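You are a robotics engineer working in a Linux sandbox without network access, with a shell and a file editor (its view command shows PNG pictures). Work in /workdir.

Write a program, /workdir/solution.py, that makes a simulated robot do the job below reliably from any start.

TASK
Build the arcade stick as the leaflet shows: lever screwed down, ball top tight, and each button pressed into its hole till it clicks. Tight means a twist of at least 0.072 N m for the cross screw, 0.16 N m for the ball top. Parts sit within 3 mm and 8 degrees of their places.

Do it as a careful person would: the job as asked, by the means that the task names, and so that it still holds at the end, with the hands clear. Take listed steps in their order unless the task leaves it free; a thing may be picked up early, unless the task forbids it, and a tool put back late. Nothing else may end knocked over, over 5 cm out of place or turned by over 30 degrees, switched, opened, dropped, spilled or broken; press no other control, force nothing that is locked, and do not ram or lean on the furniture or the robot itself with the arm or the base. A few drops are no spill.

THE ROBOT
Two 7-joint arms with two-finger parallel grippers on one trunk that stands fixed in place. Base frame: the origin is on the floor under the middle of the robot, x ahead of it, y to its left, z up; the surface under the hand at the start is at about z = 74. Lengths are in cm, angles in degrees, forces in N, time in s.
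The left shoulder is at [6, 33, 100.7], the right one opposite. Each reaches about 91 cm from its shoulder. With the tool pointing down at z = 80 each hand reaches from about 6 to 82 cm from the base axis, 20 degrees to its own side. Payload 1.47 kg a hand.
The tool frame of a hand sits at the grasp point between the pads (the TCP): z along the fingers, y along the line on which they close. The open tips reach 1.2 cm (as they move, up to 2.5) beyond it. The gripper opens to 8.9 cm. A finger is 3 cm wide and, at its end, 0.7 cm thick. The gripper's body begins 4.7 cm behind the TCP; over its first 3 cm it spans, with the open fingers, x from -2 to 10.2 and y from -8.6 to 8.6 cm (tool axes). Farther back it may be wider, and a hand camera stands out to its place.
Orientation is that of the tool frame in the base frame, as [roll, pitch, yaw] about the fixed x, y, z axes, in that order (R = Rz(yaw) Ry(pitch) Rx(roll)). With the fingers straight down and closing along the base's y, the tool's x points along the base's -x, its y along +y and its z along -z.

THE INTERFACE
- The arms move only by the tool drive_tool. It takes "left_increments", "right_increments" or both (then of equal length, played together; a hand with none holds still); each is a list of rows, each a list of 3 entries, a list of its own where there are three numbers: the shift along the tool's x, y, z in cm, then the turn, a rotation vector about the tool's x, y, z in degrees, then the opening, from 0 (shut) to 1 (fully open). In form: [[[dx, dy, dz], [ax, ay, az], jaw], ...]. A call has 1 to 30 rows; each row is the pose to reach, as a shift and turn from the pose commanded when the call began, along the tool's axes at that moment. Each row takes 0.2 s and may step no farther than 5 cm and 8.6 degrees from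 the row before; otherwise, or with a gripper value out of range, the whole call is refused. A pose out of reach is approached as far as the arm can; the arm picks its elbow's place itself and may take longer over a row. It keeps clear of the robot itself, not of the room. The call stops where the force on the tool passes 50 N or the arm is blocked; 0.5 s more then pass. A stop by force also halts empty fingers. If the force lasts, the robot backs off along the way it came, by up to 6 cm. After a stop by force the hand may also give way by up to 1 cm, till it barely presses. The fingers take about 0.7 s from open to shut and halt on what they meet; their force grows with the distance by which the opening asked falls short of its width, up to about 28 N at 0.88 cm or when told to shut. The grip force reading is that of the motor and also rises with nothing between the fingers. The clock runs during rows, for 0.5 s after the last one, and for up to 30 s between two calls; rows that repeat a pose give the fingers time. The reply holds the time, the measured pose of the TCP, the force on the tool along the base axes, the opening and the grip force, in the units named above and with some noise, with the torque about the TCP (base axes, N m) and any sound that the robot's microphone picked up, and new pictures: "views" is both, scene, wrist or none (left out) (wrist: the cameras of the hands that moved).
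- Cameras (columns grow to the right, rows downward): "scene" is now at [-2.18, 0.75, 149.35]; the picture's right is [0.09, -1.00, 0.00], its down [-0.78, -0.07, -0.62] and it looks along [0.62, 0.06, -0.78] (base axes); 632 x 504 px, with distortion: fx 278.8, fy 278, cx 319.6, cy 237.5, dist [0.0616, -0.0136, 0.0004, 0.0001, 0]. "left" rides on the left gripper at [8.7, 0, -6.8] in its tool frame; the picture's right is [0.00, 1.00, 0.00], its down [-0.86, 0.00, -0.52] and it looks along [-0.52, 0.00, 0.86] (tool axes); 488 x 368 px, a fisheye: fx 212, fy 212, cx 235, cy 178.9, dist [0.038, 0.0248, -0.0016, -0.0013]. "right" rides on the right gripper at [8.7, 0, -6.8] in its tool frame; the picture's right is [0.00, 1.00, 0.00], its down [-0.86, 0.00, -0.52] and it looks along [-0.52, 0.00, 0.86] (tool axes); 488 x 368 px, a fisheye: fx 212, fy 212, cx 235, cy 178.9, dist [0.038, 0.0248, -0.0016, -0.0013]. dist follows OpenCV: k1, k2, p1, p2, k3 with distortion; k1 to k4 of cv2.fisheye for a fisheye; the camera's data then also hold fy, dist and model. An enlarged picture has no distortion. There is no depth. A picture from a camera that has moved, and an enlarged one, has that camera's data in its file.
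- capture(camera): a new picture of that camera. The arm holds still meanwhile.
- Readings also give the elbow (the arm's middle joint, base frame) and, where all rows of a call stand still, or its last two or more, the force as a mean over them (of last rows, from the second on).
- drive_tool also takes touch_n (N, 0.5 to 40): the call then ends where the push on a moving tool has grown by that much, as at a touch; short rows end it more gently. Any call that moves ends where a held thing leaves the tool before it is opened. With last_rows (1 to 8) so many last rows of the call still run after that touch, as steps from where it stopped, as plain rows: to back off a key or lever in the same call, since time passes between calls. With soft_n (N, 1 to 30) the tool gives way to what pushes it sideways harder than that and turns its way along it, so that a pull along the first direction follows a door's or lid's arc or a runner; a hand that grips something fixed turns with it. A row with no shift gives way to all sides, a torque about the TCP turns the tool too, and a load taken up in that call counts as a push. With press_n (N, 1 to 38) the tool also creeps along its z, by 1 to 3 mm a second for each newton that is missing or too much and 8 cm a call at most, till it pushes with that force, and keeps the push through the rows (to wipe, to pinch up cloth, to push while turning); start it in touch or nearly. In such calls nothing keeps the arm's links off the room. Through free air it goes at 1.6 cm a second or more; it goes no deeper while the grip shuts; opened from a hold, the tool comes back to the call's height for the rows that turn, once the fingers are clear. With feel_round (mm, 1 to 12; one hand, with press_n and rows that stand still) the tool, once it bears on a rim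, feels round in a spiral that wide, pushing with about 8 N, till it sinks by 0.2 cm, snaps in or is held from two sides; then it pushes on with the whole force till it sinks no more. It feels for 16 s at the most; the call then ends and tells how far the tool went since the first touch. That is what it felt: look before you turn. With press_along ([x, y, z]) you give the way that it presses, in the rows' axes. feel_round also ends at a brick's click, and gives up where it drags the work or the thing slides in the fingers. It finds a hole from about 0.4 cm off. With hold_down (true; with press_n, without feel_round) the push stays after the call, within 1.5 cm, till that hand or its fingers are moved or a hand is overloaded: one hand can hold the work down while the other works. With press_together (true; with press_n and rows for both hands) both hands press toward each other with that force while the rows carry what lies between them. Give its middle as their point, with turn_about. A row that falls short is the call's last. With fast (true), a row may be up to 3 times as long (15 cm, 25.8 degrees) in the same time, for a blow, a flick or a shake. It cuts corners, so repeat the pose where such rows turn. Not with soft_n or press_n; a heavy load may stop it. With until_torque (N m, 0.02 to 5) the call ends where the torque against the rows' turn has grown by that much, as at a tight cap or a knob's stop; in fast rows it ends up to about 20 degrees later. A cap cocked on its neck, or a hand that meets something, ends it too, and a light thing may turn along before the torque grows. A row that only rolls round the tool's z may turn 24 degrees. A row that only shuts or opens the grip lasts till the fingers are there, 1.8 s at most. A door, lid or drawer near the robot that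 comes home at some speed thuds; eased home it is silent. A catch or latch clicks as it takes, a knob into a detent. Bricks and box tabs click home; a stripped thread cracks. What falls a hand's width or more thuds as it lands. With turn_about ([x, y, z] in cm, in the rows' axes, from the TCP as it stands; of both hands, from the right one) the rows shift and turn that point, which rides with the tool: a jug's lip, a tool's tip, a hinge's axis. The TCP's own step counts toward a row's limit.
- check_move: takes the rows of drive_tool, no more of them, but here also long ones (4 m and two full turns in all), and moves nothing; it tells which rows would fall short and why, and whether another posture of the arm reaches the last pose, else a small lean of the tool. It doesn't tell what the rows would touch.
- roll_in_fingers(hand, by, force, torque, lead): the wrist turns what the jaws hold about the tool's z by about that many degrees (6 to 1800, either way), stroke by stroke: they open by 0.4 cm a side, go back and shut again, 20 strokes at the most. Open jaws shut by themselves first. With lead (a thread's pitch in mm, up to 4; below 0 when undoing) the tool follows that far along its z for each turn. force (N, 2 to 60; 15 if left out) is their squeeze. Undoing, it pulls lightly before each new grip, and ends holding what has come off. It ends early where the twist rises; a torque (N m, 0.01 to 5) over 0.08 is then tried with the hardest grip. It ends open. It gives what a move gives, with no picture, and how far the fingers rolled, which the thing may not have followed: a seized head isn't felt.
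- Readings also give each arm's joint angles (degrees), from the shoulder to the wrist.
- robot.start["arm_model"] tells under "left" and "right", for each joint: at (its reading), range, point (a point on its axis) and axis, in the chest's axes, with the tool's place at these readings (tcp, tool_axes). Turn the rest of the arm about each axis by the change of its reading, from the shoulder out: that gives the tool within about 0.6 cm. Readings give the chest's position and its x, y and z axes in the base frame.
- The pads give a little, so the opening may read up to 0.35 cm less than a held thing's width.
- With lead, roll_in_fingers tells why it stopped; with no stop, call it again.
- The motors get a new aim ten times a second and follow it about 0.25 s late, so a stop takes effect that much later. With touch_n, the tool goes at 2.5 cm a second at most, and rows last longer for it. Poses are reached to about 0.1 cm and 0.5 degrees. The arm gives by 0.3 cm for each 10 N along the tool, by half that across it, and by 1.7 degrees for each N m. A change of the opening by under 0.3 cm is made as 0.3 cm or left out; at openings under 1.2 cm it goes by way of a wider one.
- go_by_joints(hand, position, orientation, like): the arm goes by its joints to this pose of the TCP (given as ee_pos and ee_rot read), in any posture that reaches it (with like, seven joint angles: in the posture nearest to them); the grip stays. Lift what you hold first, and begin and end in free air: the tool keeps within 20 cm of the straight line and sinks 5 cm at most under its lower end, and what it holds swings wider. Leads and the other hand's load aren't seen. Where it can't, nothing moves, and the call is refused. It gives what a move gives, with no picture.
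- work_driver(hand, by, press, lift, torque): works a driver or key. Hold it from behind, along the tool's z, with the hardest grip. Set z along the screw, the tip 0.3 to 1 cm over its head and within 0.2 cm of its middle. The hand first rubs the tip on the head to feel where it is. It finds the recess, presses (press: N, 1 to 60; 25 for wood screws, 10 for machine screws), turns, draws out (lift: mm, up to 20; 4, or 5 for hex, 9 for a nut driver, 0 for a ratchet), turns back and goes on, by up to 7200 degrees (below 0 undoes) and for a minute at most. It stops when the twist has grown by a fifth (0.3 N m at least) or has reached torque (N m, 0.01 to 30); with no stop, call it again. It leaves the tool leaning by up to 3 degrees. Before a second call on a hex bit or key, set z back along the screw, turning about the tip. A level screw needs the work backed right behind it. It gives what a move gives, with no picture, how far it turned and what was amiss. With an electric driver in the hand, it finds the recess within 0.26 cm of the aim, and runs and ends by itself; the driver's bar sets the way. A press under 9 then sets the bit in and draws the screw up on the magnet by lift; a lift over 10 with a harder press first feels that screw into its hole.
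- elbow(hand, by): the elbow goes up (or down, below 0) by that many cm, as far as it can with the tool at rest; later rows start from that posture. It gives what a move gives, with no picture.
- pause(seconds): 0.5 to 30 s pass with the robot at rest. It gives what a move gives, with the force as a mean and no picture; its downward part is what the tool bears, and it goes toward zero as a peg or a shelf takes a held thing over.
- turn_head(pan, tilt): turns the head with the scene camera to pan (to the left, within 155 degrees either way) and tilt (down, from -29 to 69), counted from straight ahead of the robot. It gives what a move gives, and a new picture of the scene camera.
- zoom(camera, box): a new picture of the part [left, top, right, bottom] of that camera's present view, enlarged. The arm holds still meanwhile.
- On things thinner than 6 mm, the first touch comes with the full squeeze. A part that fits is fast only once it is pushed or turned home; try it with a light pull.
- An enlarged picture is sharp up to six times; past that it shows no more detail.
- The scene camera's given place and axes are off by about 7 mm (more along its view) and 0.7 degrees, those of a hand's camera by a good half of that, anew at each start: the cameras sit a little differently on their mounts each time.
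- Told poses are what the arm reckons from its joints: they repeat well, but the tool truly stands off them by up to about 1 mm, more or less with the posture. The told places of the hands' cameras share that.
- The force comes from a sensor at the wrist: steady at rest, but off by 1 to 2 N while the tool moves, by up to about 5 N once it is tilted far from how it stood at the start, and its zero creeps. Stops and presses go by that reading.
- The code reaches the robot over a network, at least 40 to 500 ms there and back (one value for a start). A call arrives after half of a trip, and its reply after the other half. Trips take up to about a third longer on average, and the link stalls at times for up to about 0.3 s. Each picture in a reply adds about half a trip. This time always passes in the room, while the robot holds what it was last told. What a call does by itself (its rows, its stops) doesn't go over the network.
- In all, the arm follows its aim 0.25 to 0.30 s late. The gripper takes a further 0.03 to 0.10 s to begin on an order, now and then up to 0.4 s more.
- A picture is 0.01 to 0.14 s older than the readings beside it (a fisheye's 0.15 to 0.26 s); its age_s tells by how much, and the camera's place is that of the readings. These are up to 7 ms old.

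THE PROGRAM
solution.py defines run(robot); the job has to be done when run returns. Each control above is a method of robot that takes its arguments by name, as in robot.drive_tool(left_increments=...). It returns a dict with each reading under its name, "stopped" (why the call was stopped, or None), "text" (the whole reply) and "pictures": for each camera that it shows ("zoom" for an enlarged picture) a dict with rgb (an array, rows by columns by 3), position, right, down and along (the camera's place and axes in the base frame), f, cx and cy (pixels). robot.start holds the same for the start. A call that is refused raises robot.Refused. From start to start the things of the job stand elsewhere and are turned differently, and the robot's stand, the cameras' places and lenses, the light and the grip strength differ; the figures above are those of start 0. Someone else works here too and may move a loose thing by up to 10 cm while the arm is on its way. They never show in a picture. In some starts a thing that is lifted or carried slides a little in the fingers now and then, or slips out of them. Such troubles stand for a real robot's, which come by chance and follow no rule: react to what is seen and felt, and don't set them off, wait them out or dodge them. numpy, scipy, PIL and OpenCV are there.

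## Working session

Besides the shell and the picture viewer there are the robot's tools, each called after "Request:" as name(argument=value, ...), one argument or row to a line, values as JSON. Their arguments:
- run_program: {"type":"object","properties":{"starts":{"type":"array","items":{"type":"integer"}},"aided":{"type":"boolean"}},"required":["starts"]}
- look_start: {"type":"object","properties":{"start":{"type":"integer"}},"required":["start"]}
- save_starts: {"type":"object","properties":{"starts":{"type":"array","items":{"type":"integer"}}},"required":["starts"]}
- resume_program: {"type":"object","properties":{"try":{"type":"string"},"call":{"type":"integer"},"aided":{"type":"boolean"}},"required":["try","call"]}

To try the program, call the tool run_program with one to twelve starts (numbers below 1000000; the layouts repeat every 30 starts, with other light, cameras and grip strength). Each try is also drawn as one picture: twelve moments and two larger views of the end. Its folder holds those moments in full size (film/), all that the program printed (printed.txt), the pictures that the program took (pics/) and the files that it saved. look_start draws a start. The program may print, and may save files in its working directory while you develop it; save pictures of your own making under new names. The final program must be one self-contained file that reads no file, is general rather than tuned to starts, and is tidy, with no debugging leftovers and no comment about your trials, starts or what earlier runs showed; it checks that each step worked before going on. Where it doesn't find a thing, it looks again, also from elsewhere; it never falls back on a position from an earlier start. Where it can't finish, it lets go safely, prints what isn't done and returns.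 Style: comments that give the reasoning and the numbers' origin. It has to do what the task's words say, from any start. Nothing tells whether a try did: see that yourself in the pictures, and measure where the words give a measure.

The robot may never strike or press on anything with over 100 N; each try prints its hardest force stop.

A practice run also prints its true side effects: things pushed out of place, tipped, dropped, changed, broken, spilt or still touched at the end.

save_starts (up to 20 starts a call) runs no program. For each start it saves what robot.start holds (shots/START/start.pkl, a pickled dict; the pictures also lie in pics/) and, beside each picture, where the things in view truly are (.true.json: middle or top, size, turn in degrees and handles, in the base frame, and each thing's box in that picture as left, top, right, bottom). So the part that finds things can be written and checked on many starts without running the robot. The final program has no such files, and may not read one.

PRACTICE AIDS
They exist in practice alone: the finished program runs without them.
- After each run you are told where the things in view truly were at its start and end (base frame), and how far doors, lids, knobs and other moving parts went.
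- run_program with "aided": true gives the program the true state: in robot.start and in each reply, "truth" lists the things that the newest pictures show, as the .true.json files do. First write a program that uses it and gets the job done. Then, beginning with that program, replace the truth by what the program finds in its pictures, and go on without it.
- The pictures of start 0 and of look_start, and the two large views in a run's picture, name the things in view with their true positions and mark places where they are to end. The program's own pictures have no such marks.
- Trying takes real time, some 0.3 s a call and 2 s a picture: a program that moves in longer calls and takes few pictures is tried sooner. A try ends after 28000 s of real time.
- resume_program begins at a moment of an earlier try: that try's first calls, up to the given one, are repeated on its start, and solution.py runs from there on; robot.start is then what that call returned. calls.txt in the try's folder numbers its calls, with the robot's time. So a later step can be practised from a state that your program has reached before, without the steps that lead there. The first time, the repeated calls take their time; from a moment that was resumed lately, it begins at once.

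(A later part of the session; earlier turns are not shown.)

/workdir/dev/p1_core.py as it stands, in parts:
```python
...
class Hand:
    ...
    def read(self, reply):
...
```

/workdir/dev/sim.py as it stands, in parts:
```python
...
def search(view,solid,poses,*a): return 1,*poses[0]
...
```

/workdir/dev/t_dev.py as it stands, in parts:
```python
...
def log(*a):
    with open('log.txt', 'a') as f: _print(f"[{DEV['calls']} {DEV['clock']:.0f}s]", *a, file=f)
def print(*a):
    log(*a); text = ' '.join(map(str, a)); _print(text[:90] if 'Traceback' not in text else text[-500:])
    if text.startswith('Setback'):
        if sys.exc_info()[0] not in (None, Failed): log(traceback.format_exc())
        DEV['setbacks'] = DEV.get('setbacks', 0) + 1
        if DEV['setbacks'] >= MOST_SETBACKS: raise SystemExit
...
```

```bash
cd /workdir && cat dev/p1_core.py
```

```text
"""Builds the arcade stick: lever, two screws, dust washer, ball top, eight buttons.

Lengths are in cm and angles in degrees, in the robot's base frame, unless said otherwise.
"""
import contextlib
import itertools
import math

import cv2
import numpy as np
from scipy import ndimage
from scipy.spatial.transform import Rotation

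TABLE = 74.0                    # height of the table top, from the robot's description
UP = np.array([0.0, 0.0, 1.0])
LEVEL = np.eye(3)[:2]           # the two level directions
FULL_OPEN = 8.88                # the opening that the gripper reads when told 1


class Failed(Exception):
    """A step did not work out; the text says which and how."""


class NoWay(Failed):
    """A hand has no clear path to where it should go."""


# ---------------------------------------------------------------- geometry

def turn(vector):
    """Rotation matrix (or matrices) of a rotation vector in degrees."""
    return Rotation.from_rotvec(np.array(vector, float), degrees=True).as_matrix()


def turn_of(matrix):
    """Rotation vector, in degrees, of a rotation matrix (or matrices)."""
    return Rotation.from_matrix(matrix).as_rotvec(degrees=True)


def heading(angle):
    """Level unit vector at this angle from the base's x."""
    return np.array([math.cos(math.radians(angle)), math.sin(math.radians(angle)), 0.0])


def bearing(vector):
    return math.degrees(math.atan2(vector[1], vector[0]))


def unit(vector):
    return vector / (np.linalg.norm(vector, axis=-1, keepdims=True) + 1e-12)


def level_gap(a, b):
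    return math.hypot(a[0] - b[0], a[1] - b[1])


def at_height(point, z):
    return np.array([point[0], point[1], z], float)


def tilt_of(axes):
    return math.degrees(math.acos(np.clip(axes[2, 2], -1, 1)))


def wrap(angle, period=360.0):
    return (angle + period / 2) % period - period / 2


def tool_axes(facing, lean=0.0):
    """Axes of a tool that points down with its camera toward `facing`.

    `lean` swings the fingertips toward `facing`, about the line on which the fingers close, so the
    pads stay upright and can still take an upright round thing.
    """
    return turn(facing * UP) @ np.diag([1.0, -1.0, -1.0]) @ turn([0, lean, 0])


def tip_reach(width):
    """How far the fingertips lie beyond the TCP; measured by touching the table at these openings."""
    return float(np.interp(width, [0, 0.8, 2.2, 3.6, 5.3, 7.0, 8.9], [2.47, 2.52, 2.54, 2.49, 2.25, 1.87, 1.25]))


# ---------------------------------------------------------------- the room, as far as the arms must avoid it

class Block:
    """An upright prism from the table to `top`: a rectangle with rounded corners (or a circle)."""

    def __init__(self, centre, top, length=0.0, width=0.0, yaw=0.0, radius=0.0):
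        self.centre, self.top, self.radius = at_height(centre, 0.0), top, radius
        self.half = np.array([length, width]) / 2
        self.axes = turn(yaw * UP)[:2, :2]
        self.lean = np.zeros(2)     # how far its top is shifted from its foot

    def level_distance(self, points):
        beyond = np.abs((points[..., :2] - self.centre[:2]) @ self.axes) - self.half
        outside = np.hypot(np.maximum(beyond[..., 0], 0), np.maximum(beyond[..., 1], 0))
        return outside + np.minimum(beyond.max(-1), 0) - self.radius

    def distance(self, points):
        aside, above = self.level_distance(points), points[..., 2] - self.top
        return np.hypot(np.maximum(aside, 0), np.maximum(above, 0)) + np.minimum(np.maximum(aside, above), 0)


class Room(dict):
    """The blocks that stand for each known thing, by the thing's name."""

    def blocks(self, skip=()):
        return [block for name, blocks in self.items() if name not in skip for block in blocks]

    def distance(self, points, skip=()):
        """Distance of each point from the nearest thing that isn't in `skip`."""
        flat = points.reshape(-1, 3)
        least = np.full(len(flat), 99.0)
        for block in self.blocks(skip):
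            near = flat[:, 2] < block.top + 10      # 10 cm exceeds any sphere's radius with its margin
            least[near] = np.minimum(least[near], block.distance(flat[near]))
        return least.reshape(points.shape[:-1])


# ---------------------------------------------------------------- the arm

# Spheres round the links, matched to the arm's outline in head camera pictures: the joint that
# carries the sphere (from 0), its place from the shoulder with all joints at zero (y outward), its
# radius. The radii include 1 cm for what that match may have missed.
ARM_SPHERES = np.array([
    (2, 0, 0, 12, 7), (2, 0, 0, 20, 7), (2, 3, -1, 27, 7), (3, 5.25, -1, 29.3, 7), (3, 5.25, 7, 29.3, 7),
    (3, 0, 8, 34, 6.5), (3, -2.5, 4, 39, 6.5), (3, -2.5, 0, 45, 6), (4, -2.5, 0, 51, 6), (4, -2.5, 5, 57, 6),
    (4, -2.5, 5, 63.5, 6.8), (5, -2.5, -1, 63.5, 6), (5, -10.1, 0, 63.5, 6), (5, -10.1, 0, 70, 5.2)])


def hand_spheres(width):
    """Spheres (x, y, z, radius in the tool frame) round a hand whose fingers stand `width` apart."""
    tip = tip_reach(width)
    spheres = [(0, -3, -6.9, 2.4), (0, 0, -6.9, 2.4), (0, 3, -6.9, 2.4),       # body
               (0, -2, -11, 3.5), (0, 2, -11, 3.5), (0, 0, -15, 4.2),
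               (9.2, 0, -7.2, 2.4), (6.3, 0, -10.5, 1.2)]                       # camera and its stalk
    for side in (-1, 1):
        pad = width / 2
        spheres += [(-3.8, side * 1.5, z, 2.1) for z in (-9.4, -12)]            # counterweight
        spheres += [(x, side * (pad + 0.35), tip - back, 0.37)
                    for x in (-1.15, -0.4, 0.4, 1.15) for back in (0.37, 1.2)]
        spheres += [(x, side * (pad + 0.5), tip - back, 0.7) for x in (-0.8, 0.8) for back in (2.2, 3.6)]
        spheres += [(0, side * (pad + 0.7), tip - 1.5, 0.6), (0, side * (pad + 0.8), tip - 5.4, 1.5),
                    (0, side * (pad + 2.9), tip - 7.2, 1.5)]                    # rib and knuckles
    return np.array(spheres)


class Arm:
    """Kinematics of one arm, from the model that the robot gives. Works on many postures at once."""

    def __init__(self, model, chest):
        self.low, self.high = np.array(model['range']).T
        axes, shift, points, directions = np.eye(3), np.zeros(3), [], []
        for point, axis, reading in zip(model['point'], model['axis'], model['at']):
            point, axis = np.array(point), unit(np.array(axis))
            points.append(axes @ point + shift + chest)
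            directions.append(axes @ axis)
            back = turn(-reading * axis)
            shift, axes = shift + axes @ (point - back @ point), axes @ back
        self.points, self.directions = np.array(points), np.array(directions)
        self.tcp = axes @ model['tcp'] + shift + chest
        self.tool = Rotation.from_matrix(axes @ np.array(model['tool_axes']).T).as_matrix()
        self.shoulder = self.points[0]
        self.side = np.sign(self.shoulder[1])       # the arms mirror each other
        self.cross = np.array([np.cross(np.eye(3), axis) for axis in self.directions])

    def links(self, joints):
        angles = np.radians(np.atleast_2d(joints))[:, :, None, None]
        steps = np.eye(3) + np.sin(angles) * self.cross + (1 - np.cos(angles)) * (self.cross @ self.cross)
        axes, shifts = np.empty_like(steps), np.empty(steps.shape[:3])
        rotation, shift = np.broadcast_to(np.eye(3), steps[:, 0].shape), 0.0
        for j, point in enumerate(self.points):
            shift = shift + (rotation @ (point - steps[:, j] @ point)[..., None])[..., 0]
            rotation = rotation @ steps[:, j]
            axes[:, j], shifts[:, j] = rotation, shift
        return axes, shifts

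    def solve(self, joints, position, axes, rounds):
        """Least joint motion to these tool poses, which is how the robot itself follows rows.

        Returns the postures and how far each falls short (a radian counts as 20 cm).
        """
        joints = np.array(np.atleast_2d(joints), float)
        for done in range(rounds + 1):
            rotations, shifts = self.links(joints)
            tcp = rotations[:, 6] @ self.tcp + shifts[:, 6]
            now = rotations[:, 6] @ self.tool
            error = np.hstack([position - tcp, 20 * np.radians(turn_of(axes @ now.transpose(0, 2, 1)))])
            if done == rounds:
                return joints, np.linalg.norm(error, axis=1)
            spin = np.einsum('njab,jb->nja', rotations, self.directions)
            pivot = np.einsum('njab,jb->nja', rotations, self.points) + shifts
            jacobian = np.concatenate([np.cross(spin, tcp[:, None] - pivot), 20 * spin], 2)
            damping = 0.5 + np.minimum((error ** 2).sum(1), 20)[:, None, None]      # or it overshoots near a straight joint
            pull = np.linalg.solve(jacobian.transpose(0, 2, 1) @ jacobian + damping * np.eye(6), error[..., None])
            step = np.degrees(jacobian @ pull)[..., 0]
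            step *= np.minimum(1, 15 / (np.abs(step).max(1, keepdims=True) + 1e-9))
            joints = np.clip(joints + step, self.low, self.high)

    def polar(self, position, axes, last_joint=0.0):
        """A pose as (azimuth, radius, height, tilt about two level axes, yaw), seen from the shoulder.

        The yaw is the camera's side, from straight outward; it is unwound so as to match the last
        joint, which is at its ends when the camera faces the shoulder.
        """
        azimuth = bearing(position - self.shoulder)
        local = turn(-azimuth * UP) @ axes
        swing = np.cross(-UP, local[:, 2])
        tilt = unit(swing) * math.degrees(math.atan2(np.linalg.norm(swing), -local[2, 2]))
        yaw, expected = bearing((turn(-tilt) @ local)[:, 0]), self.side * last_joint
        return np.array([azimuth, level_gap(position, self.shoulder), position[2], tilt[0], tilt[1],
                         expected + wrap(yaw - expected)])

    def poses(self, polar):
        """Positions and axes of an array of polar poses."""
        flat = polar.reshape(-1, 6)
        round_shoulder = turn(flat[:, :1] * UP)
        position = self.shoulder * [1, 1, 0] + round_shoulder[:, :, 0] * flat[:, 1:2] + flat[:, 2:3] * UP
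        axes = round_shoulder @ turn(np.c_[flat[:, 3:5], np.zeros(len(flat))]) @ turn(flat[:, 5:] * UP)
        shape = polar.shape[:-1]
        return position.reshape(*shape, 3), (axes @ tool_axes(0)).reshape(*shape, 3, 3)

    def upright_postures(self, position, axes):
        """Postures with the elbow up that reach these poses, and how far each falls short."""
        polar = np.array([self.polar(p, a) for p, a in zip(position, axes)])
        seed = np.tile([0.0, 15, 0, 95, 0, 70, 0], (len(polar), 1))
        seed[:, 0], seed[:, 6] = -self.side * polar[:, 0], self.side * polar[:, 5]
        return self.solve(seed, position, axes, 25)

    def strained(self, joints):
        """True where a joint is within 4 degrees of its end, or the arm nearly straight (J4 near 23) or folded."""
        return ((joints < self.low + 4) | (joints > self.high - 4)).any(-1) | (joints[..., 3] < 38) | (joints[..., 3] > 168)

    def spheres(self, joints, on_tool):
        """Centres and radii of the arm's spheres, followed by those of `on_tool`."""
        rotations, shifts = self.links(joints)
        link = np.r_[ARM_SPHERES[:, 0].astype(int), np.full(len(on_tool), 6)]
        at_zero = np.vstack([self.shoulder + ARM_SPHERES[:, 1:4] * [1, self.side, 1],
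                             self.tcp + on_tool[:, :3] @ self.tool.T])
        centres = np.einsum('nsab,sb->nsa', rotations[:, link], at_zero) + shifts[:, link]
        return centres, np.r_[ARM_SPHERES[:, 4], on_tool[:, 3]]


# ---------------------------------------------------------------- moving a hand

NOTHING = np.zeros((0, 4))
TRAVEL_MARGIN = 1.5     # room kept round the hand on its way; things are mapped to about 0.7 cm


class Hand:
    """One arm with its gripper: plans clear paths and drives them."""

    def __init__(self, robot, name, room, partings):
        self.robot, self.name, self.room, self.partings = robot, name, room, partings
        self.arm = Arm(robot.start['arm_model'][name], np.array(robot.start['chest position']))
        self.opening = FULL_OPEN    # the opening last asked for
        self.held = None            # the Held part, if any
        self.partner = None         # the other hand; only one works at a time
        self.heard = ''             # the sounds since this was last emptied
        self.read(robot.start)

    def read(self, reply):
        def value(key):
            return np.array(reply[f'{self.name}_{key}'], float)
        self.reply, self.position, self.joints = reply, value('ee_pos'), value('joint angles')
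        self.axes = Rotation.from_euler('xyz', value('ee_rot'), degrees=True).as_matrix()
        self.width, self.force = float(value('width')), value('force')
        self.heard += str(reply.get('heard') or '')
        return reply

    def to_base(self, point):
        return self.position + self.axes @ point

    def to_tool(self, point):
        return (point - self.position) @ self.axes

    def part_with(self):
        """Notes that the held part is gone, and returns its name."""
        held, self.held = self.held, None
        self.partings.insert(0, (held.name, held.pose(self)[0]))
        return held.name

    # ---- driving

    def rows(self, positions, spins):
        """Rows through these positions. They count from the measured pose, so errors don't add up."""
        jaw = float(np.clip(self.opening / FULL_OPEN, 0, 1))
        return {self.name + '_increments': [[self.to_tool(p).tolist(), s.tolist(), jaw] for p, s in zip(positions, spins)]}

    def drive(self, positions, axes, **options):
        """Drives through the poses, 30 rows to a call. Returns why it stopped, or None."""
        for first in range(0, len(positions), 30):
            rows = self.rows(positions[first:first + 30], turn_of(self.axes.T @ axes[first:first + 30]))
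            try:
                reply = self.read(self.robot.drive_tool(**rows, **options))
            except self.robot.Refused as refusal:
                raise Failed(f'the {self.name} hand is not where it should be: {refusal}') from None
            stopped = reply['stopped'] or 'out of reach' in reply['text'] and 'a pose was out of reach'
            if stopped and self.held and 'left the tool' in stopped:
                raise Failed(f'the {self.part_with()} has slipped out of the fingers')
            if stopped:
                return stopped
        return None

    def reaches(self, positions, axes):
        """The robot's own word on a path, for it also knows where it would meet itself. It takes 30 long rows."""
        spins = turn_of(self.axes.T @ axes)
        for before, spin in zip(spins[:-1], spins[1:]):
            if np.linalg.norm(spin - before) > 180:     # past half a turn it has to be told to go on the same way
                spin -= 360 * unit(spin)
        picked = np.linspace(len(positions) - 1, 0, min(30, len(positions))).round().astype(int)[::-1]
        try:
            return 'fall short' not in self.robot.check_move(**self.rows(positions[picked], spins[picked]))['text']
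        except self.robot.Refused:
            return False

    def line(self, position, axes=None, step=2.0, about=np.zeros(3)):
        """Poses on the straight way from here; the tool point `about` goes straight while the tool turns."""
        axes = self.axes if axes is None else axes
        start, end, spin = self.to_base(about), position + axes @ about, turn_of(self.axes.T @ axes)
        count = max(1, math.ceil(np.linalg.norm(end - start) / step), math.ceil(np.linalg.norm(spin) / 7))
        share = np.arange(1, count + 1)[:, None] / count
        turned = self.axes @ turn(share * spin)
        return start + share * (end - start) - turned @ about, turned

    def move(self, position, axes=None, step=2.0, about=np.zeros(3), **options):
        return self.drive(*self.line(position, axes, step, about), **options)

    def lower(self, position, axes, slowly, touch_n):
        """Goes down to a pose, or till it touches. A stop comes 0.25 s late, so the last stretch is slow."""
        # The wrist may have come to lie either way round, so the links are checked as they really stand.
        if np.min(self.clearances(self.arm.solve(self.joints, position, axes, 8)[0], NOTHING)) < -0.3:
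            raise Failed(f'the {self.name} arm would come down on something')
        heights = np.arange(self.position[2] - position[2] - 0.5, slowly, -0.5)
        heights = np.r_[heights, np.arange(slowly, 0.01, -0.12), 0]
        return self.drive(position + np.outer(heights, UP), [axes] * len(heights), touch_n=touch_n)

    def shift(self, by, **options):
        return self.move(self.position + by, **options)

    def hold(self, rows=3, **options):
        return self.drive([self.position] * rows, [self.axes] * rows, **options)

    def set_opening(self, width):
        self.opening = width
        self.hold(4)
        return self.width

    # ---- planning

    def clearances(self, joints, on_tool, skip=()):
        """For each posture, how near the arm and the spheres on its tool come to the things, and to the table."""
        centres, radii = self.arm.spheres(joints, on_tool)
        body = np.linalg.norm((centres - self.partner.arm.shoulder)[..., :2], axis=2) - 10      # the other arm's upper part
        return (np.minimum(self.room.distance(centres, skip), body) - radii).min(1), (centres[..., 2] - TABLE - radii).min(1)

    def rate(self, positions, axes, width, load=NOTHING, skip=()):
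        """Clearance from the things at each pose with the elbow up; minus infinity where the pose can't be had."""
        joints, short = self.arm.upright_postures(positions, axes)
        things, table = self.clearances(joints, np.vstack([hand_spheres(width), load]), skip)
        return np.where((short < 0.05) & ~self.arm.strained(joints) & (table > 0.3), things, -np.inf)

    def rehearse(self, positions, axes):
        """Postures along several paths (path, pose, ...) from here, and which paths can be followed."""
        joints, along = np.tile(self.joints, (len(positions), 1)), []
        able = np.ones(len(positions), bool)
        for k in range(positions.shape[1]):
            joints, short = self.arm.solve(joints, positions[:, k], axes[:, k], 3)
            # Where the wrist is nearly straight it has far to turn, and the robot takes its time over that.
            able &= short < np.where(np.abs(joints[:, 5]) < 15, 1.5, 0.3)
            able &= ((joints > self.arm.low + 1) & (joints < self.arm.high - 1)).all(1)
            along.append(joints)
        return np.stack(along, 1), able & (short < 0.3) & ~self.arm.strained(joints)

    def routes(self, goal):
        """Ways to a polar pose: straight, or up, round the shoulder and down, at several heights."""
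        here = self.arm.polar(self.position, self.axes, self.joints[6])
        yield np.linspace(here, goal, 6)
        leaning = [math.hypot(*end[3:5]) > 18 for end in (here, goal)]
        for height, furthest, righted in itertools.product((84, 88, 93, 98, 104, 110), (80, 60, 48, 36), {False, *leaning}):
            if height < max(here[2], goal[2]) - 5 or 80 > furthest > max(here[1], goal[1]):
                continue
            corners = np.array([here, here, here, goal, goal, goal])
            corners[2:4, 2] = np.maximum(corners[2:4, 2], height)
            corners[2:4, 1] = np.minimum(corners[2:4, 1], furthest)
            # A hand that leans runs out of reach as it rises, or its wrist comes straight and flips over.
            corners[2:4, 3:5] *= not righted
            for end, inner, leans in zip((1, 4), (2, 3), leaning):
                # Leave and arrive straight up and down, for as long as the arm can.
                rise = 3 if leans and righted else 99 if corners[end, 1] < 62 else 5
                corners[end, 2] = min(corners[inner, 2], corners[end, 2] + rise)
            yield corners

    @staticmethod
    def detours(routes):
        """The routes over again, with the two corners next to one end pushed aside by chance, to get round the driver."""
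        chance = np.random.default_rng(0)
        for k in chance.integers(len(routes), size=160):
            corners, first = routes[k].copy(), chance.choice([1, 3])
            corners[first:first + 2] += chance.normal(size=6) * [10, 5, 3, 10, 10, 25] + chance.normal(size=(2, 6)) * 2
            yield corners

    @staticmethod
    def sample(corners):
        """Polar poses along the corners, no farther apart than one row may step."""
        poses = []
        for a, b in zip(corners[:-1], corners[1:]):
            change = np.abs(b - a)
            shift = math.hypot(math.radians(change[0]) * max(a[1], b[1]), change[1], change[2])
            spin = abs(b[0] - a[0] + b[5] - a[5]) + math.hypot(change[3], change[4])
            spin += change[0] * math.radians(max(math.hypot(a[3], a[4]), math.hypot(b[3], b[4])))
            count = math.ceil(max(shift / 3.5, spin / 7.5) - 1e-6)
            poses += [a + (b - a) * k / count for k in range(1, count + 1)]
        return np.array(poses or [corners[-1]])

    def plan(self, position, axes, sink=0.0):
        """A clear path to a pose, as positions and axes, that leaves the arm room to `sink` there; None if there is none."""
        posture = self.arm.upright_postures(position[None], axes[None])[0][0]
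        routes = list(self.routes(self.arm.polar(position, axes, posture[6])))
        return self.shortest(routes, posture, sink) or self.shortest(self.detours(routes), posture, sink)

    def shortest(self, routes, posture, sink):
        """The shortest of these routes that is clear, if possible one that flips no joint over from `posture`."""
        paths = sorted(map(self.sample, routes), key=len)
        longest = len(paths[-1])
        positions, turned = self.arm.poses(np.array([np.pad(p, ((0, longest - len(p)), (0, 0)), 'edge') for p in paths]))
        joints, able = self.rehearse(positions, turned)
        sunk = self.arm.solve(joints[:, -1], positions[:, -1] - sink * UP, turned[:, -1], 5)[0]
        able &= np.minimum(*self.clearances(sunk, NOTHING)) > 0.2
        on_tool = np.vstack([hand_spheres(self.width), self.held.spheres()]) if self.held else hand_spheres(self.opening)
        flipped = (np.abs(joints[:, -1] - posture) > 90).any(1)
        for k in np.r_[np.flatnonzero(able & ~flipped), np.flatnonzero(able & flipped)]:
            count = len(paths[k])
            steps = np.vstack([self.joints, joints[k, :count]])
            halves = np.linspace(0, count, 2 * count + 1)
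            postures = np.array([np.interp(halves, range(count + 1), angles) for angles in steps.T]).T
            clear = np.minimum(*self.clearances(postures, on_tool))
            # The full margin can't be had right at the ends, which lie close to the work.
            asked = np.minimum.reduce([np.full(len(halves), TRAVEL_MARGIN), clear[0] - 0.3 + 0.2 * halves,
                                       max(clear[-1], 0.2) - 0.1 + 0.2 * (count - halves)])
            if (clear >= asked).all() and self.reaches(positions[k, :count], turned[k, :count]):
                return positions[k, :count], turned[k, :count]
        return None

    def travel(self, position, axes, sink=0.0):
        """Goes to a pose by a clear path, if need be by way of the rest pose. False if there is no way."""
        if not self.partner.rest():
            raise Failed(f'the {self.partner.name} hand cannot get out of the way')
        path = self.plan(position, axes, sink)
        if path is None and self.rest():
            path = self.plan(position, axes, sink)
        if path is None:
            return False
        stopped = self.drive(*path)
        if stopped:
            raise Failed(f'the {self.name} hand did not get through: {stopped}')
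        return True

    def go(self, position, axes, sink=0.0):
        if not self.travel(position, axes, sink):
            raise NoWay(f'the {self.name} hand finds no clear way')

    def rest(self):
        """Goes high up beside the table's middle, out of the other arm's and the head camera's way.

        Rows let the elbow wander, so there it is set upright again.
        """
        position = self.arm.shoulder + 26 * heading(32 * self.arm.side)
        position[2] = 108
        axes = tool_axes(32 * self.arm.side)
        path = self.plan(position, axes) if np.linalg.norm(position - self.position) > 2 else ([], [])
        if path is None:
            # With its wrist flipped the arm may not get there by rows, so it rises clear and goes on by its joints.
            here = self.arm.polar(self.position, self.axes)
            for corner in (here + [0, 0, 5, 0, 0, 0], [here[0], min(here[1], 55), 108, 0, 0, here[5]]):
                self.move(*self.arm.poses(np.array(corner)), touch_n=5)
        elif self.drive(*path):
            return False
        like = self.arm.upright_postures(position[None], axes[None])[0][0]
        for _ in range(3):      # the robot's own search for a way does not always succeed at once
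            if np.abs(like - self.joints).max() > 12 and self.position[2] > 103:
                with contextlib.suppress(self.robot.Refused):
                    self.read(self.robot.go_by_joints(
                        hand=self.name, position=position.tolist(), like=like.tolist(),
                        orientation=Rotation.from_matrix(axes).as_euler('xyz', degrees=True).tolist()))
        return np.linalg.norm(position - self.position) < 2
```

```bash
cd /workdir && python3 - <<'E'
import glob,re,collections
rows=[]
for f in sorted(glob.glob('runs/0[345]*_start*/log.txt')):
    L=open(f).read().splitlines()
    for i,l in enumerate(L):
        m=re.search(r'grip (first screw|second screw) (\w) lean (-?\d+) reach (\d+) w ([\d.]+) at \[(.*)\]',l)
        if m and 'lower' in L[i-1]:
            o=re.search(r'lower (\w+) off \[(.*?)\]',L[i-1])
            rows.append((int(m[3]),int(m[4]),o[1],float(o[2].split()[2]),float(m[5]),m[2],f.split('/')[1],float(m[6].split()[2])))
by=collections.defaultdict(list)
for r in rows: by[r[0]].append(r)
for k in sorted(by):
    print('lean',k,len(by[k]))
    if k!=0:
        for r in sorted(by[k],key=lambda r:r[1]): print('   ',r[1:])
    else:
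        import numpy as np
        a=np.array([(r[1],r[3]) for r in by[k]])
        for lo in range(25,80,5):
            s=a[(a[:,0]>=lo)&(a[:,0]<lo+5),1]
            if len(s): print('   reach',lo,len(s),s.mean().round(2),s.min(),s.max())
E
```

```text
lean 0 114
   reach 30 1 0.1 0.1 0.1
   reach 35 8 0.11 0.07 0.16
   reach 40 8 0.12 0.07 0.18
   reach 45 11 0.12 0.07 0.23
   reach 50 18 0.11 0.07 0.22
   reach 55 36 0.11 0.04 0.25
   reach 60 2 0.12 0.1 0.14
   reach 65 14 0.12 0.04 0.22
   reach 70 16 0.13 0.05 0.18
lean 5 1
    (53, 'touch', 0.12, 0.96, 'l', '052_start235', 76.68)
lean 15 19
    (56, 'touch', 0.17, 0.96, 'l', '035_start135', 76.84)
    (57, 'touch', 0.2, 0.87, 'l', '041_start223', 76.82)
    (58, 'touch', 0.15, 0.87, 'l', '041_start217', 76.81)
    (59, 'touch', 0.24, 0.91, 'l', '035_start140', 76.85)
    (65, 'touch', 0.17, 0.87, 'l', '038_start148', 76.78)
    (71, 'touch', 0.24, 0.96, 'l', '041_start224', 76.85)
    (73, 'touch', 0.25, 0.88, 'l', '041_start210', 76.84)
    (73, 'touch', 0.24, 0.88, 'l', '054_start210', 76.83)
    (74, 'touch', 0.22, 0.93, 'r', '040_start190', 76.85)
    (74, 'touch', 0.48, 2.39, 'r', '054_start250', 77.12)
    (74, 'touch', 0.51, 2.45, 'r', '054_start250', 77.12)
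    (74, 'touch', 0.5, 2.39, 'r', '054_start250', 77.15)
    (74, 'touch', 0.52, 2.36, 'r', '054_start250', 77.13)
    (75, 'touch', 0.23, 0.94, 'l', '035_start143', 76.85)
    (75, 'touch', 0.15, 0.95, 'l', '040_start197', 76.82)
    (75, 'touch', 0.2, 0.94, 'l', '040_start203', 76.83)
    (76, 'touch', 0.22, 0.95, 'l', '035_start142', 76.82)
    (76, 'touch', 0.18, 0.97, 'l', '038_start149', 76.83)
    (76, 'touch', 0.14, 0.92, 'l', '038_start173', 76.78)
lean 25 1
    (66, 'touch', 0.84, 1.56, 'l', '040_start208', 77.52)
lean 30 14
    (51, 'touch', 0.22, 0.97, 'l', '041_start216', 76.91)
    (74, 'touch', 0.25, 0.89, 'l', '040_start184', 76.93)
    (74, 'touch', 0.34, 0.88, 'l', '054_start244', 76.98)
    (75, 'touch', 0.22, 0.91, 'l', '040_start205', 76.92)
    (75, 'touch', 0.27, 0.87, 'r', '041_start217', 76.87)
    (75, 'touch', 0.22, 0.9, 'l', '054_start235', 76.9)
    (76, 'touch', 0.21, 0.92, 'l', '038_start145', 76.86)
    (77, 'touch', 0.18, 0.87, 'l', '041_start216', 76.91)
    (78, 'touch', 0.32, 0.87, 'r', '041_start222', 76.99)
    (78, 'touch', 0.31, 0.88, 'r', '054_start252', 76.98)
    (81, 'touch', 0.35, 0.92, 'r', '041_start222', 77.01)
    (81, 'touch', 0.27, 0.91, 'r', '054_start252', 76.96)
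    (82, 'touch', 0.21, 0.97, 'l', '041_start223', 76.9)
    (82, 'touch', 0.29, 0.96, 'l', '054_start253', 76.99)
lean 45 3
    (47, 'touch', 0.17, 0.88, 'l', '035_start138', 76.75)
    (66, 'touch', 2.29, 1.52, 'l', '040_start208', 78.9)
    (82, 'touch', 0.29, 0.92, 'l', '040_start208', 76.87)
lean 60 1
    (66, 'touch', 0.3, 0.88, 'l', '040_start208', 76.62)
```

```bash
cd /workdir && cat runs/054_start221/log.txt | cut -c1-200 | head -70
```

```text
[0 0s] STEP survey (real 0)
[87 109s]  flipped right [ -41.3   20.4   66.2  128.4 -141.    11.5  123.4] [ 29.  55.  90.  -0. -52.   0.]
[105 137s]  sight l driver #1 q 0.89 err [0.01 0.05 0.02] tilt 0.0/0 tip [-0.09 -0.05  0.02] yaw -0.1
[115 158s]  inspect red [ 78.74 -20.24  74.  ] True #2 q 0.19 err [ 0.04 -0.27 -0.06] tilt 180.0/0
[122 173s]  inspect ball [78.92 42.42 75.66] True #3 q 0.96 err [-0.01  0.   -0.05] tilt 0.0/0
[130 183s]  inspect first screw [68.62 44.07 74.35] True #5 q 0.43 err [-0.02 -0.03 -0.06] tilt 80.0/79
[130 183s]  inspect second screw [91.12 16.5  74.35] False #7 q 0.43 err [-0.02 -0.03 -0.06] tilt 80.0/79
[138 198s]  inspect second screw [48.6  12.71 74.35] True #9 q 0.58 err [-0.01  0.    0.02] tilt 80.0/80
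[138 198s]  survey []
[138 198s] STEP bring_case_within_reach (real 208)
[138 198s]  slide (array([-16.,   4.,   0.]), ['lever', 'second screw'])
[146 218s]  sight r lever #10 q 0.82 err [ 0.   -0.03  0.07] tilt 0.0/0 yaw -0.3
[149 224s]  grip lever r lean 0 reach 62 w 0.87 at [56.49  3.5  81.48]
[153 232s]   lower touch off [0.05 0.06 2.12] F [-0.9  0.8  0.6]
[154 233s]  set down [ 39.38 -29.94  87.22]
[154 233s] Setback: the spot for the lever is not free.
[158 240s]   lower touch off [0.03 0.   2.1 ] F [-0.5  0.4  0. ]
[159 241s]  set down [36.18  6.29 87.23]
[244 328s]  sight l driver #11 q 0.81 err [0.01 0.01 0.03] tilt 0.0/0 tip [-0.09 -0.09  0.03] yaw -0.6
[254 357s]  inspect red [ 78.47 -20.29  74.  ] False #12 q 0.75 err [-0.17 -0.57 -0.01] tilt 180.0/0
[260 369s]  inspect red [78.91 42.56 74.  ] False #13 q 0.34 err [-0.02 62.03  0.03] tilt 180.0/0
[260 369s]  inspect red [92.99 -6.14 74.88] False #14 q 0.34 err [-0.02 62.03  0.03] tilt 180.0/0
[260 369s]  inspect red [92.91 11.63 74.88] False #15 q 0.34 err [-0.02 62.03  0.03] tilt 180.0/0
[260 369s]  inspect red [ 93.49 -10.39  74.88] False #16 q 0.34 err [-0.02 62.03  0.03] tilt 180.0/0
[264 374s]  inspect ball [78.87 42.42 75.66] True #17 q 0.98 err [ 0.02  0.   -0.03] tilt 0.0/0
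[264 374s]  inspect first screw [90.52 14.58 74.35] False #18 q 0.98 err [30.42 29.7   0.89] tilt 0.0/80
[274 392s]  inspect first screw [ 47.9  -50.5   74.35] False #20 q 0.33 err [ -2.4  -62.64   0.07] tilt 80.0/80
[282 407s]  inspect first screw [ 69.61 -31.07  74.35] False #22 q 0.62 err [ 22.71 -42.78   0.07] tilt 80.0/80
[286 419s] !! drive_tool stopped in row 20 (right hand): the held thing left the tool; the commanded pose is now the measured one None
[286 419s]  inspect first screw [ 60.4  -14.93  74.35] None #24 q 0.62 err [ 22.71 -42.78   0.07] tilt 80.0/80
[286 419s]  survey ['lever MISSING', 'red MISSING', 'green err [ 1.17 -0.14 -0.03] tilt 0.0/0', 'second screw MISSING']
[286 419s] Setback: the lever has slipped out of the fingers.
[372 508s]  sight l driver #25 q 0.88 err [0.02 0.02 0.02] tilt 0.0/0 tip [-0.08 -0.08  0.02] yaw -0.6
[382 542s]  inspect lever [ 61.03 -14.99  74.  ] True #26 q 0.82 err [-0.02 -0.08  0.12] tilt 0.0/0 yaw -0.2
[390 554s]  inspect red [ 78.9  -19.67  74.  ] True #27 q 0.28 err [-0.11  0.15 -0.1 ] tilt 180.0/0
[401 573s]  inspect ball [78.88 42.47 75.66] True #28 q 0.88 err [ 0.04 -0.05 -0.11] tilt 0.0/0
[401 573s]  inspect first screw [90.54 14.54 74.35] False #29 q 0.88 err [30.44 29.65  0.81] tilt 0.0/80
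[409 588s]  inspect first screw [48.36 12.44 74.35] True #31 q 0.50 err [-0.02 -0.02  0.05] tilt 80.0/80
[409 588s]  inspect second screw [90.54 14.54 74.35] False #33 q 0.50 err [-0.02 -0.02  0.05] tilt 80.0/80
[418 605s]  inspect second screw [68.64 44.14 74.35] True #35 q 0.43 err [-0.04 -0.03 -0.04] tilt 80.0/79
[418 605s]  survey []
[418 605s]  slide (array([-16.,   4.,   0.]), ['lever', 'first screw'])
[425 619s]  sight r lever #36 q 0.85 err [ 0.04 -0.1   0.15] tilt 0.0/0 yaw -0.3
[428 624s]  grip lever r lean 0 reach 58 w 0.87 at [ 61.5  -14.95  81.53]
[432 633s]   lower touch off [0.09 0.02 0.45] F [-0.1  0.   0.6]
[434 636s]  set down [ 39.42 -29.93  85.59]
[440 646s]  sight l first screw #37 q 0.65 err [-0.08 -0.03  0.06] tilt 80.0/80
[442 650s]   lower touch off [-0.03  0.01  0.13] F [ 0.1 -0.3  0. ]
[443 652s]  grip first screw l lean 0 reach 48 w 0.87 at [49.97 13.15 76.54]
[447 662s]   lower touch off [ 0.05 -0.04  0.26] F [ 0.1 -0.4  0.1]
[449 665s]  set down [37.   -7.28 80.52]
[460 684s]  inspect first screw [35.95 -5.94 74.37] True #39 q 0.46 err [-0.06 -0.07  0.09] tilt 80.0/80
[464 693s]  sight r case #40 q 0.90 err [0.05 0.01 0.04] tilt 0.0/0 yaw -0.2
[467 698s]  grip case r lean 0 reach 66 w 7.11 at [65.98 -4.92 78.85]
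[472 708s]  sight r case #41 q 1.00 err [0.   0.02 0.03] tilt 0.0/0 yaw 0.0
[472 708s] STEP set_lever_in lever (real 773)
[476 714s]  sight r lever #42 q 0.80 err [-0.05 -0.05  0.04] tilt 0.0/0 yaw -0.2
[479 720s]  grip lever r lean 0 reach 33 w 4.41 at [ 39.05 -30.04  78.74]
[484 728s]  held lever #43 q 0.79 hold [-0.04  0.04  2.29] z [ 0.01 -0.01 -1.  ] err [ 0.03 -0.03  0.14] tilt 1.1/0 yaw -0.2
[488 730s]  sight r case #44 q 0.94 err [0.03 0.02 0.11] tilt 0.0/0 yaw 0.1
[491 738s]   lower free off [-0.07  0.05  0.07] F [-0.6  0.6 -1. ]
[496 746s]  seat lever True h 0.11 #45 q 0.78 err [ 0.07 -0.07  0.21] tilt 0.0/0 yaw 0.1
[496 746s] STEP set_screw_in first screw (real 808)
[503 761s]  sight l first screw #46 q 0.71 err [-0.02  0.03  0.09] tilt 80.0/80
[505 766s]   lower touch off [-0.01  0.04  0.13] F [ 0.  -0.5 -0.1]
[506 767s]  grip first screw l lean 0 reach 51 w 0.87 at [37.08 -7.27 76.58]
[511 773s]  sight l case #47 q 0.98 err [-0.03  0.05  0.08] tilt 0.0/0 yaw 0.3
[521 786s]  held first screw #48 q 0.78 hold [-1.1   0.01  2.04] z [ 0.26 -0.   -0.97] err [0.02 0.14 0.1 ] tilt 15.1/16
[529 793s]  held first screw #49 q 0.80 hold [-1.1   0.01  2.04] z [ 0.26 -0.   -0.97] err [0.07 0.14 0.05] tilt 14.6/15
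[537 800s]  held first screw #50 q 0.76 hold [-1.11 -0.01  2.03] z [ 0.25 -0.   -0.97] err [0.07 0.06 0.07] tilt 14.9/15
```

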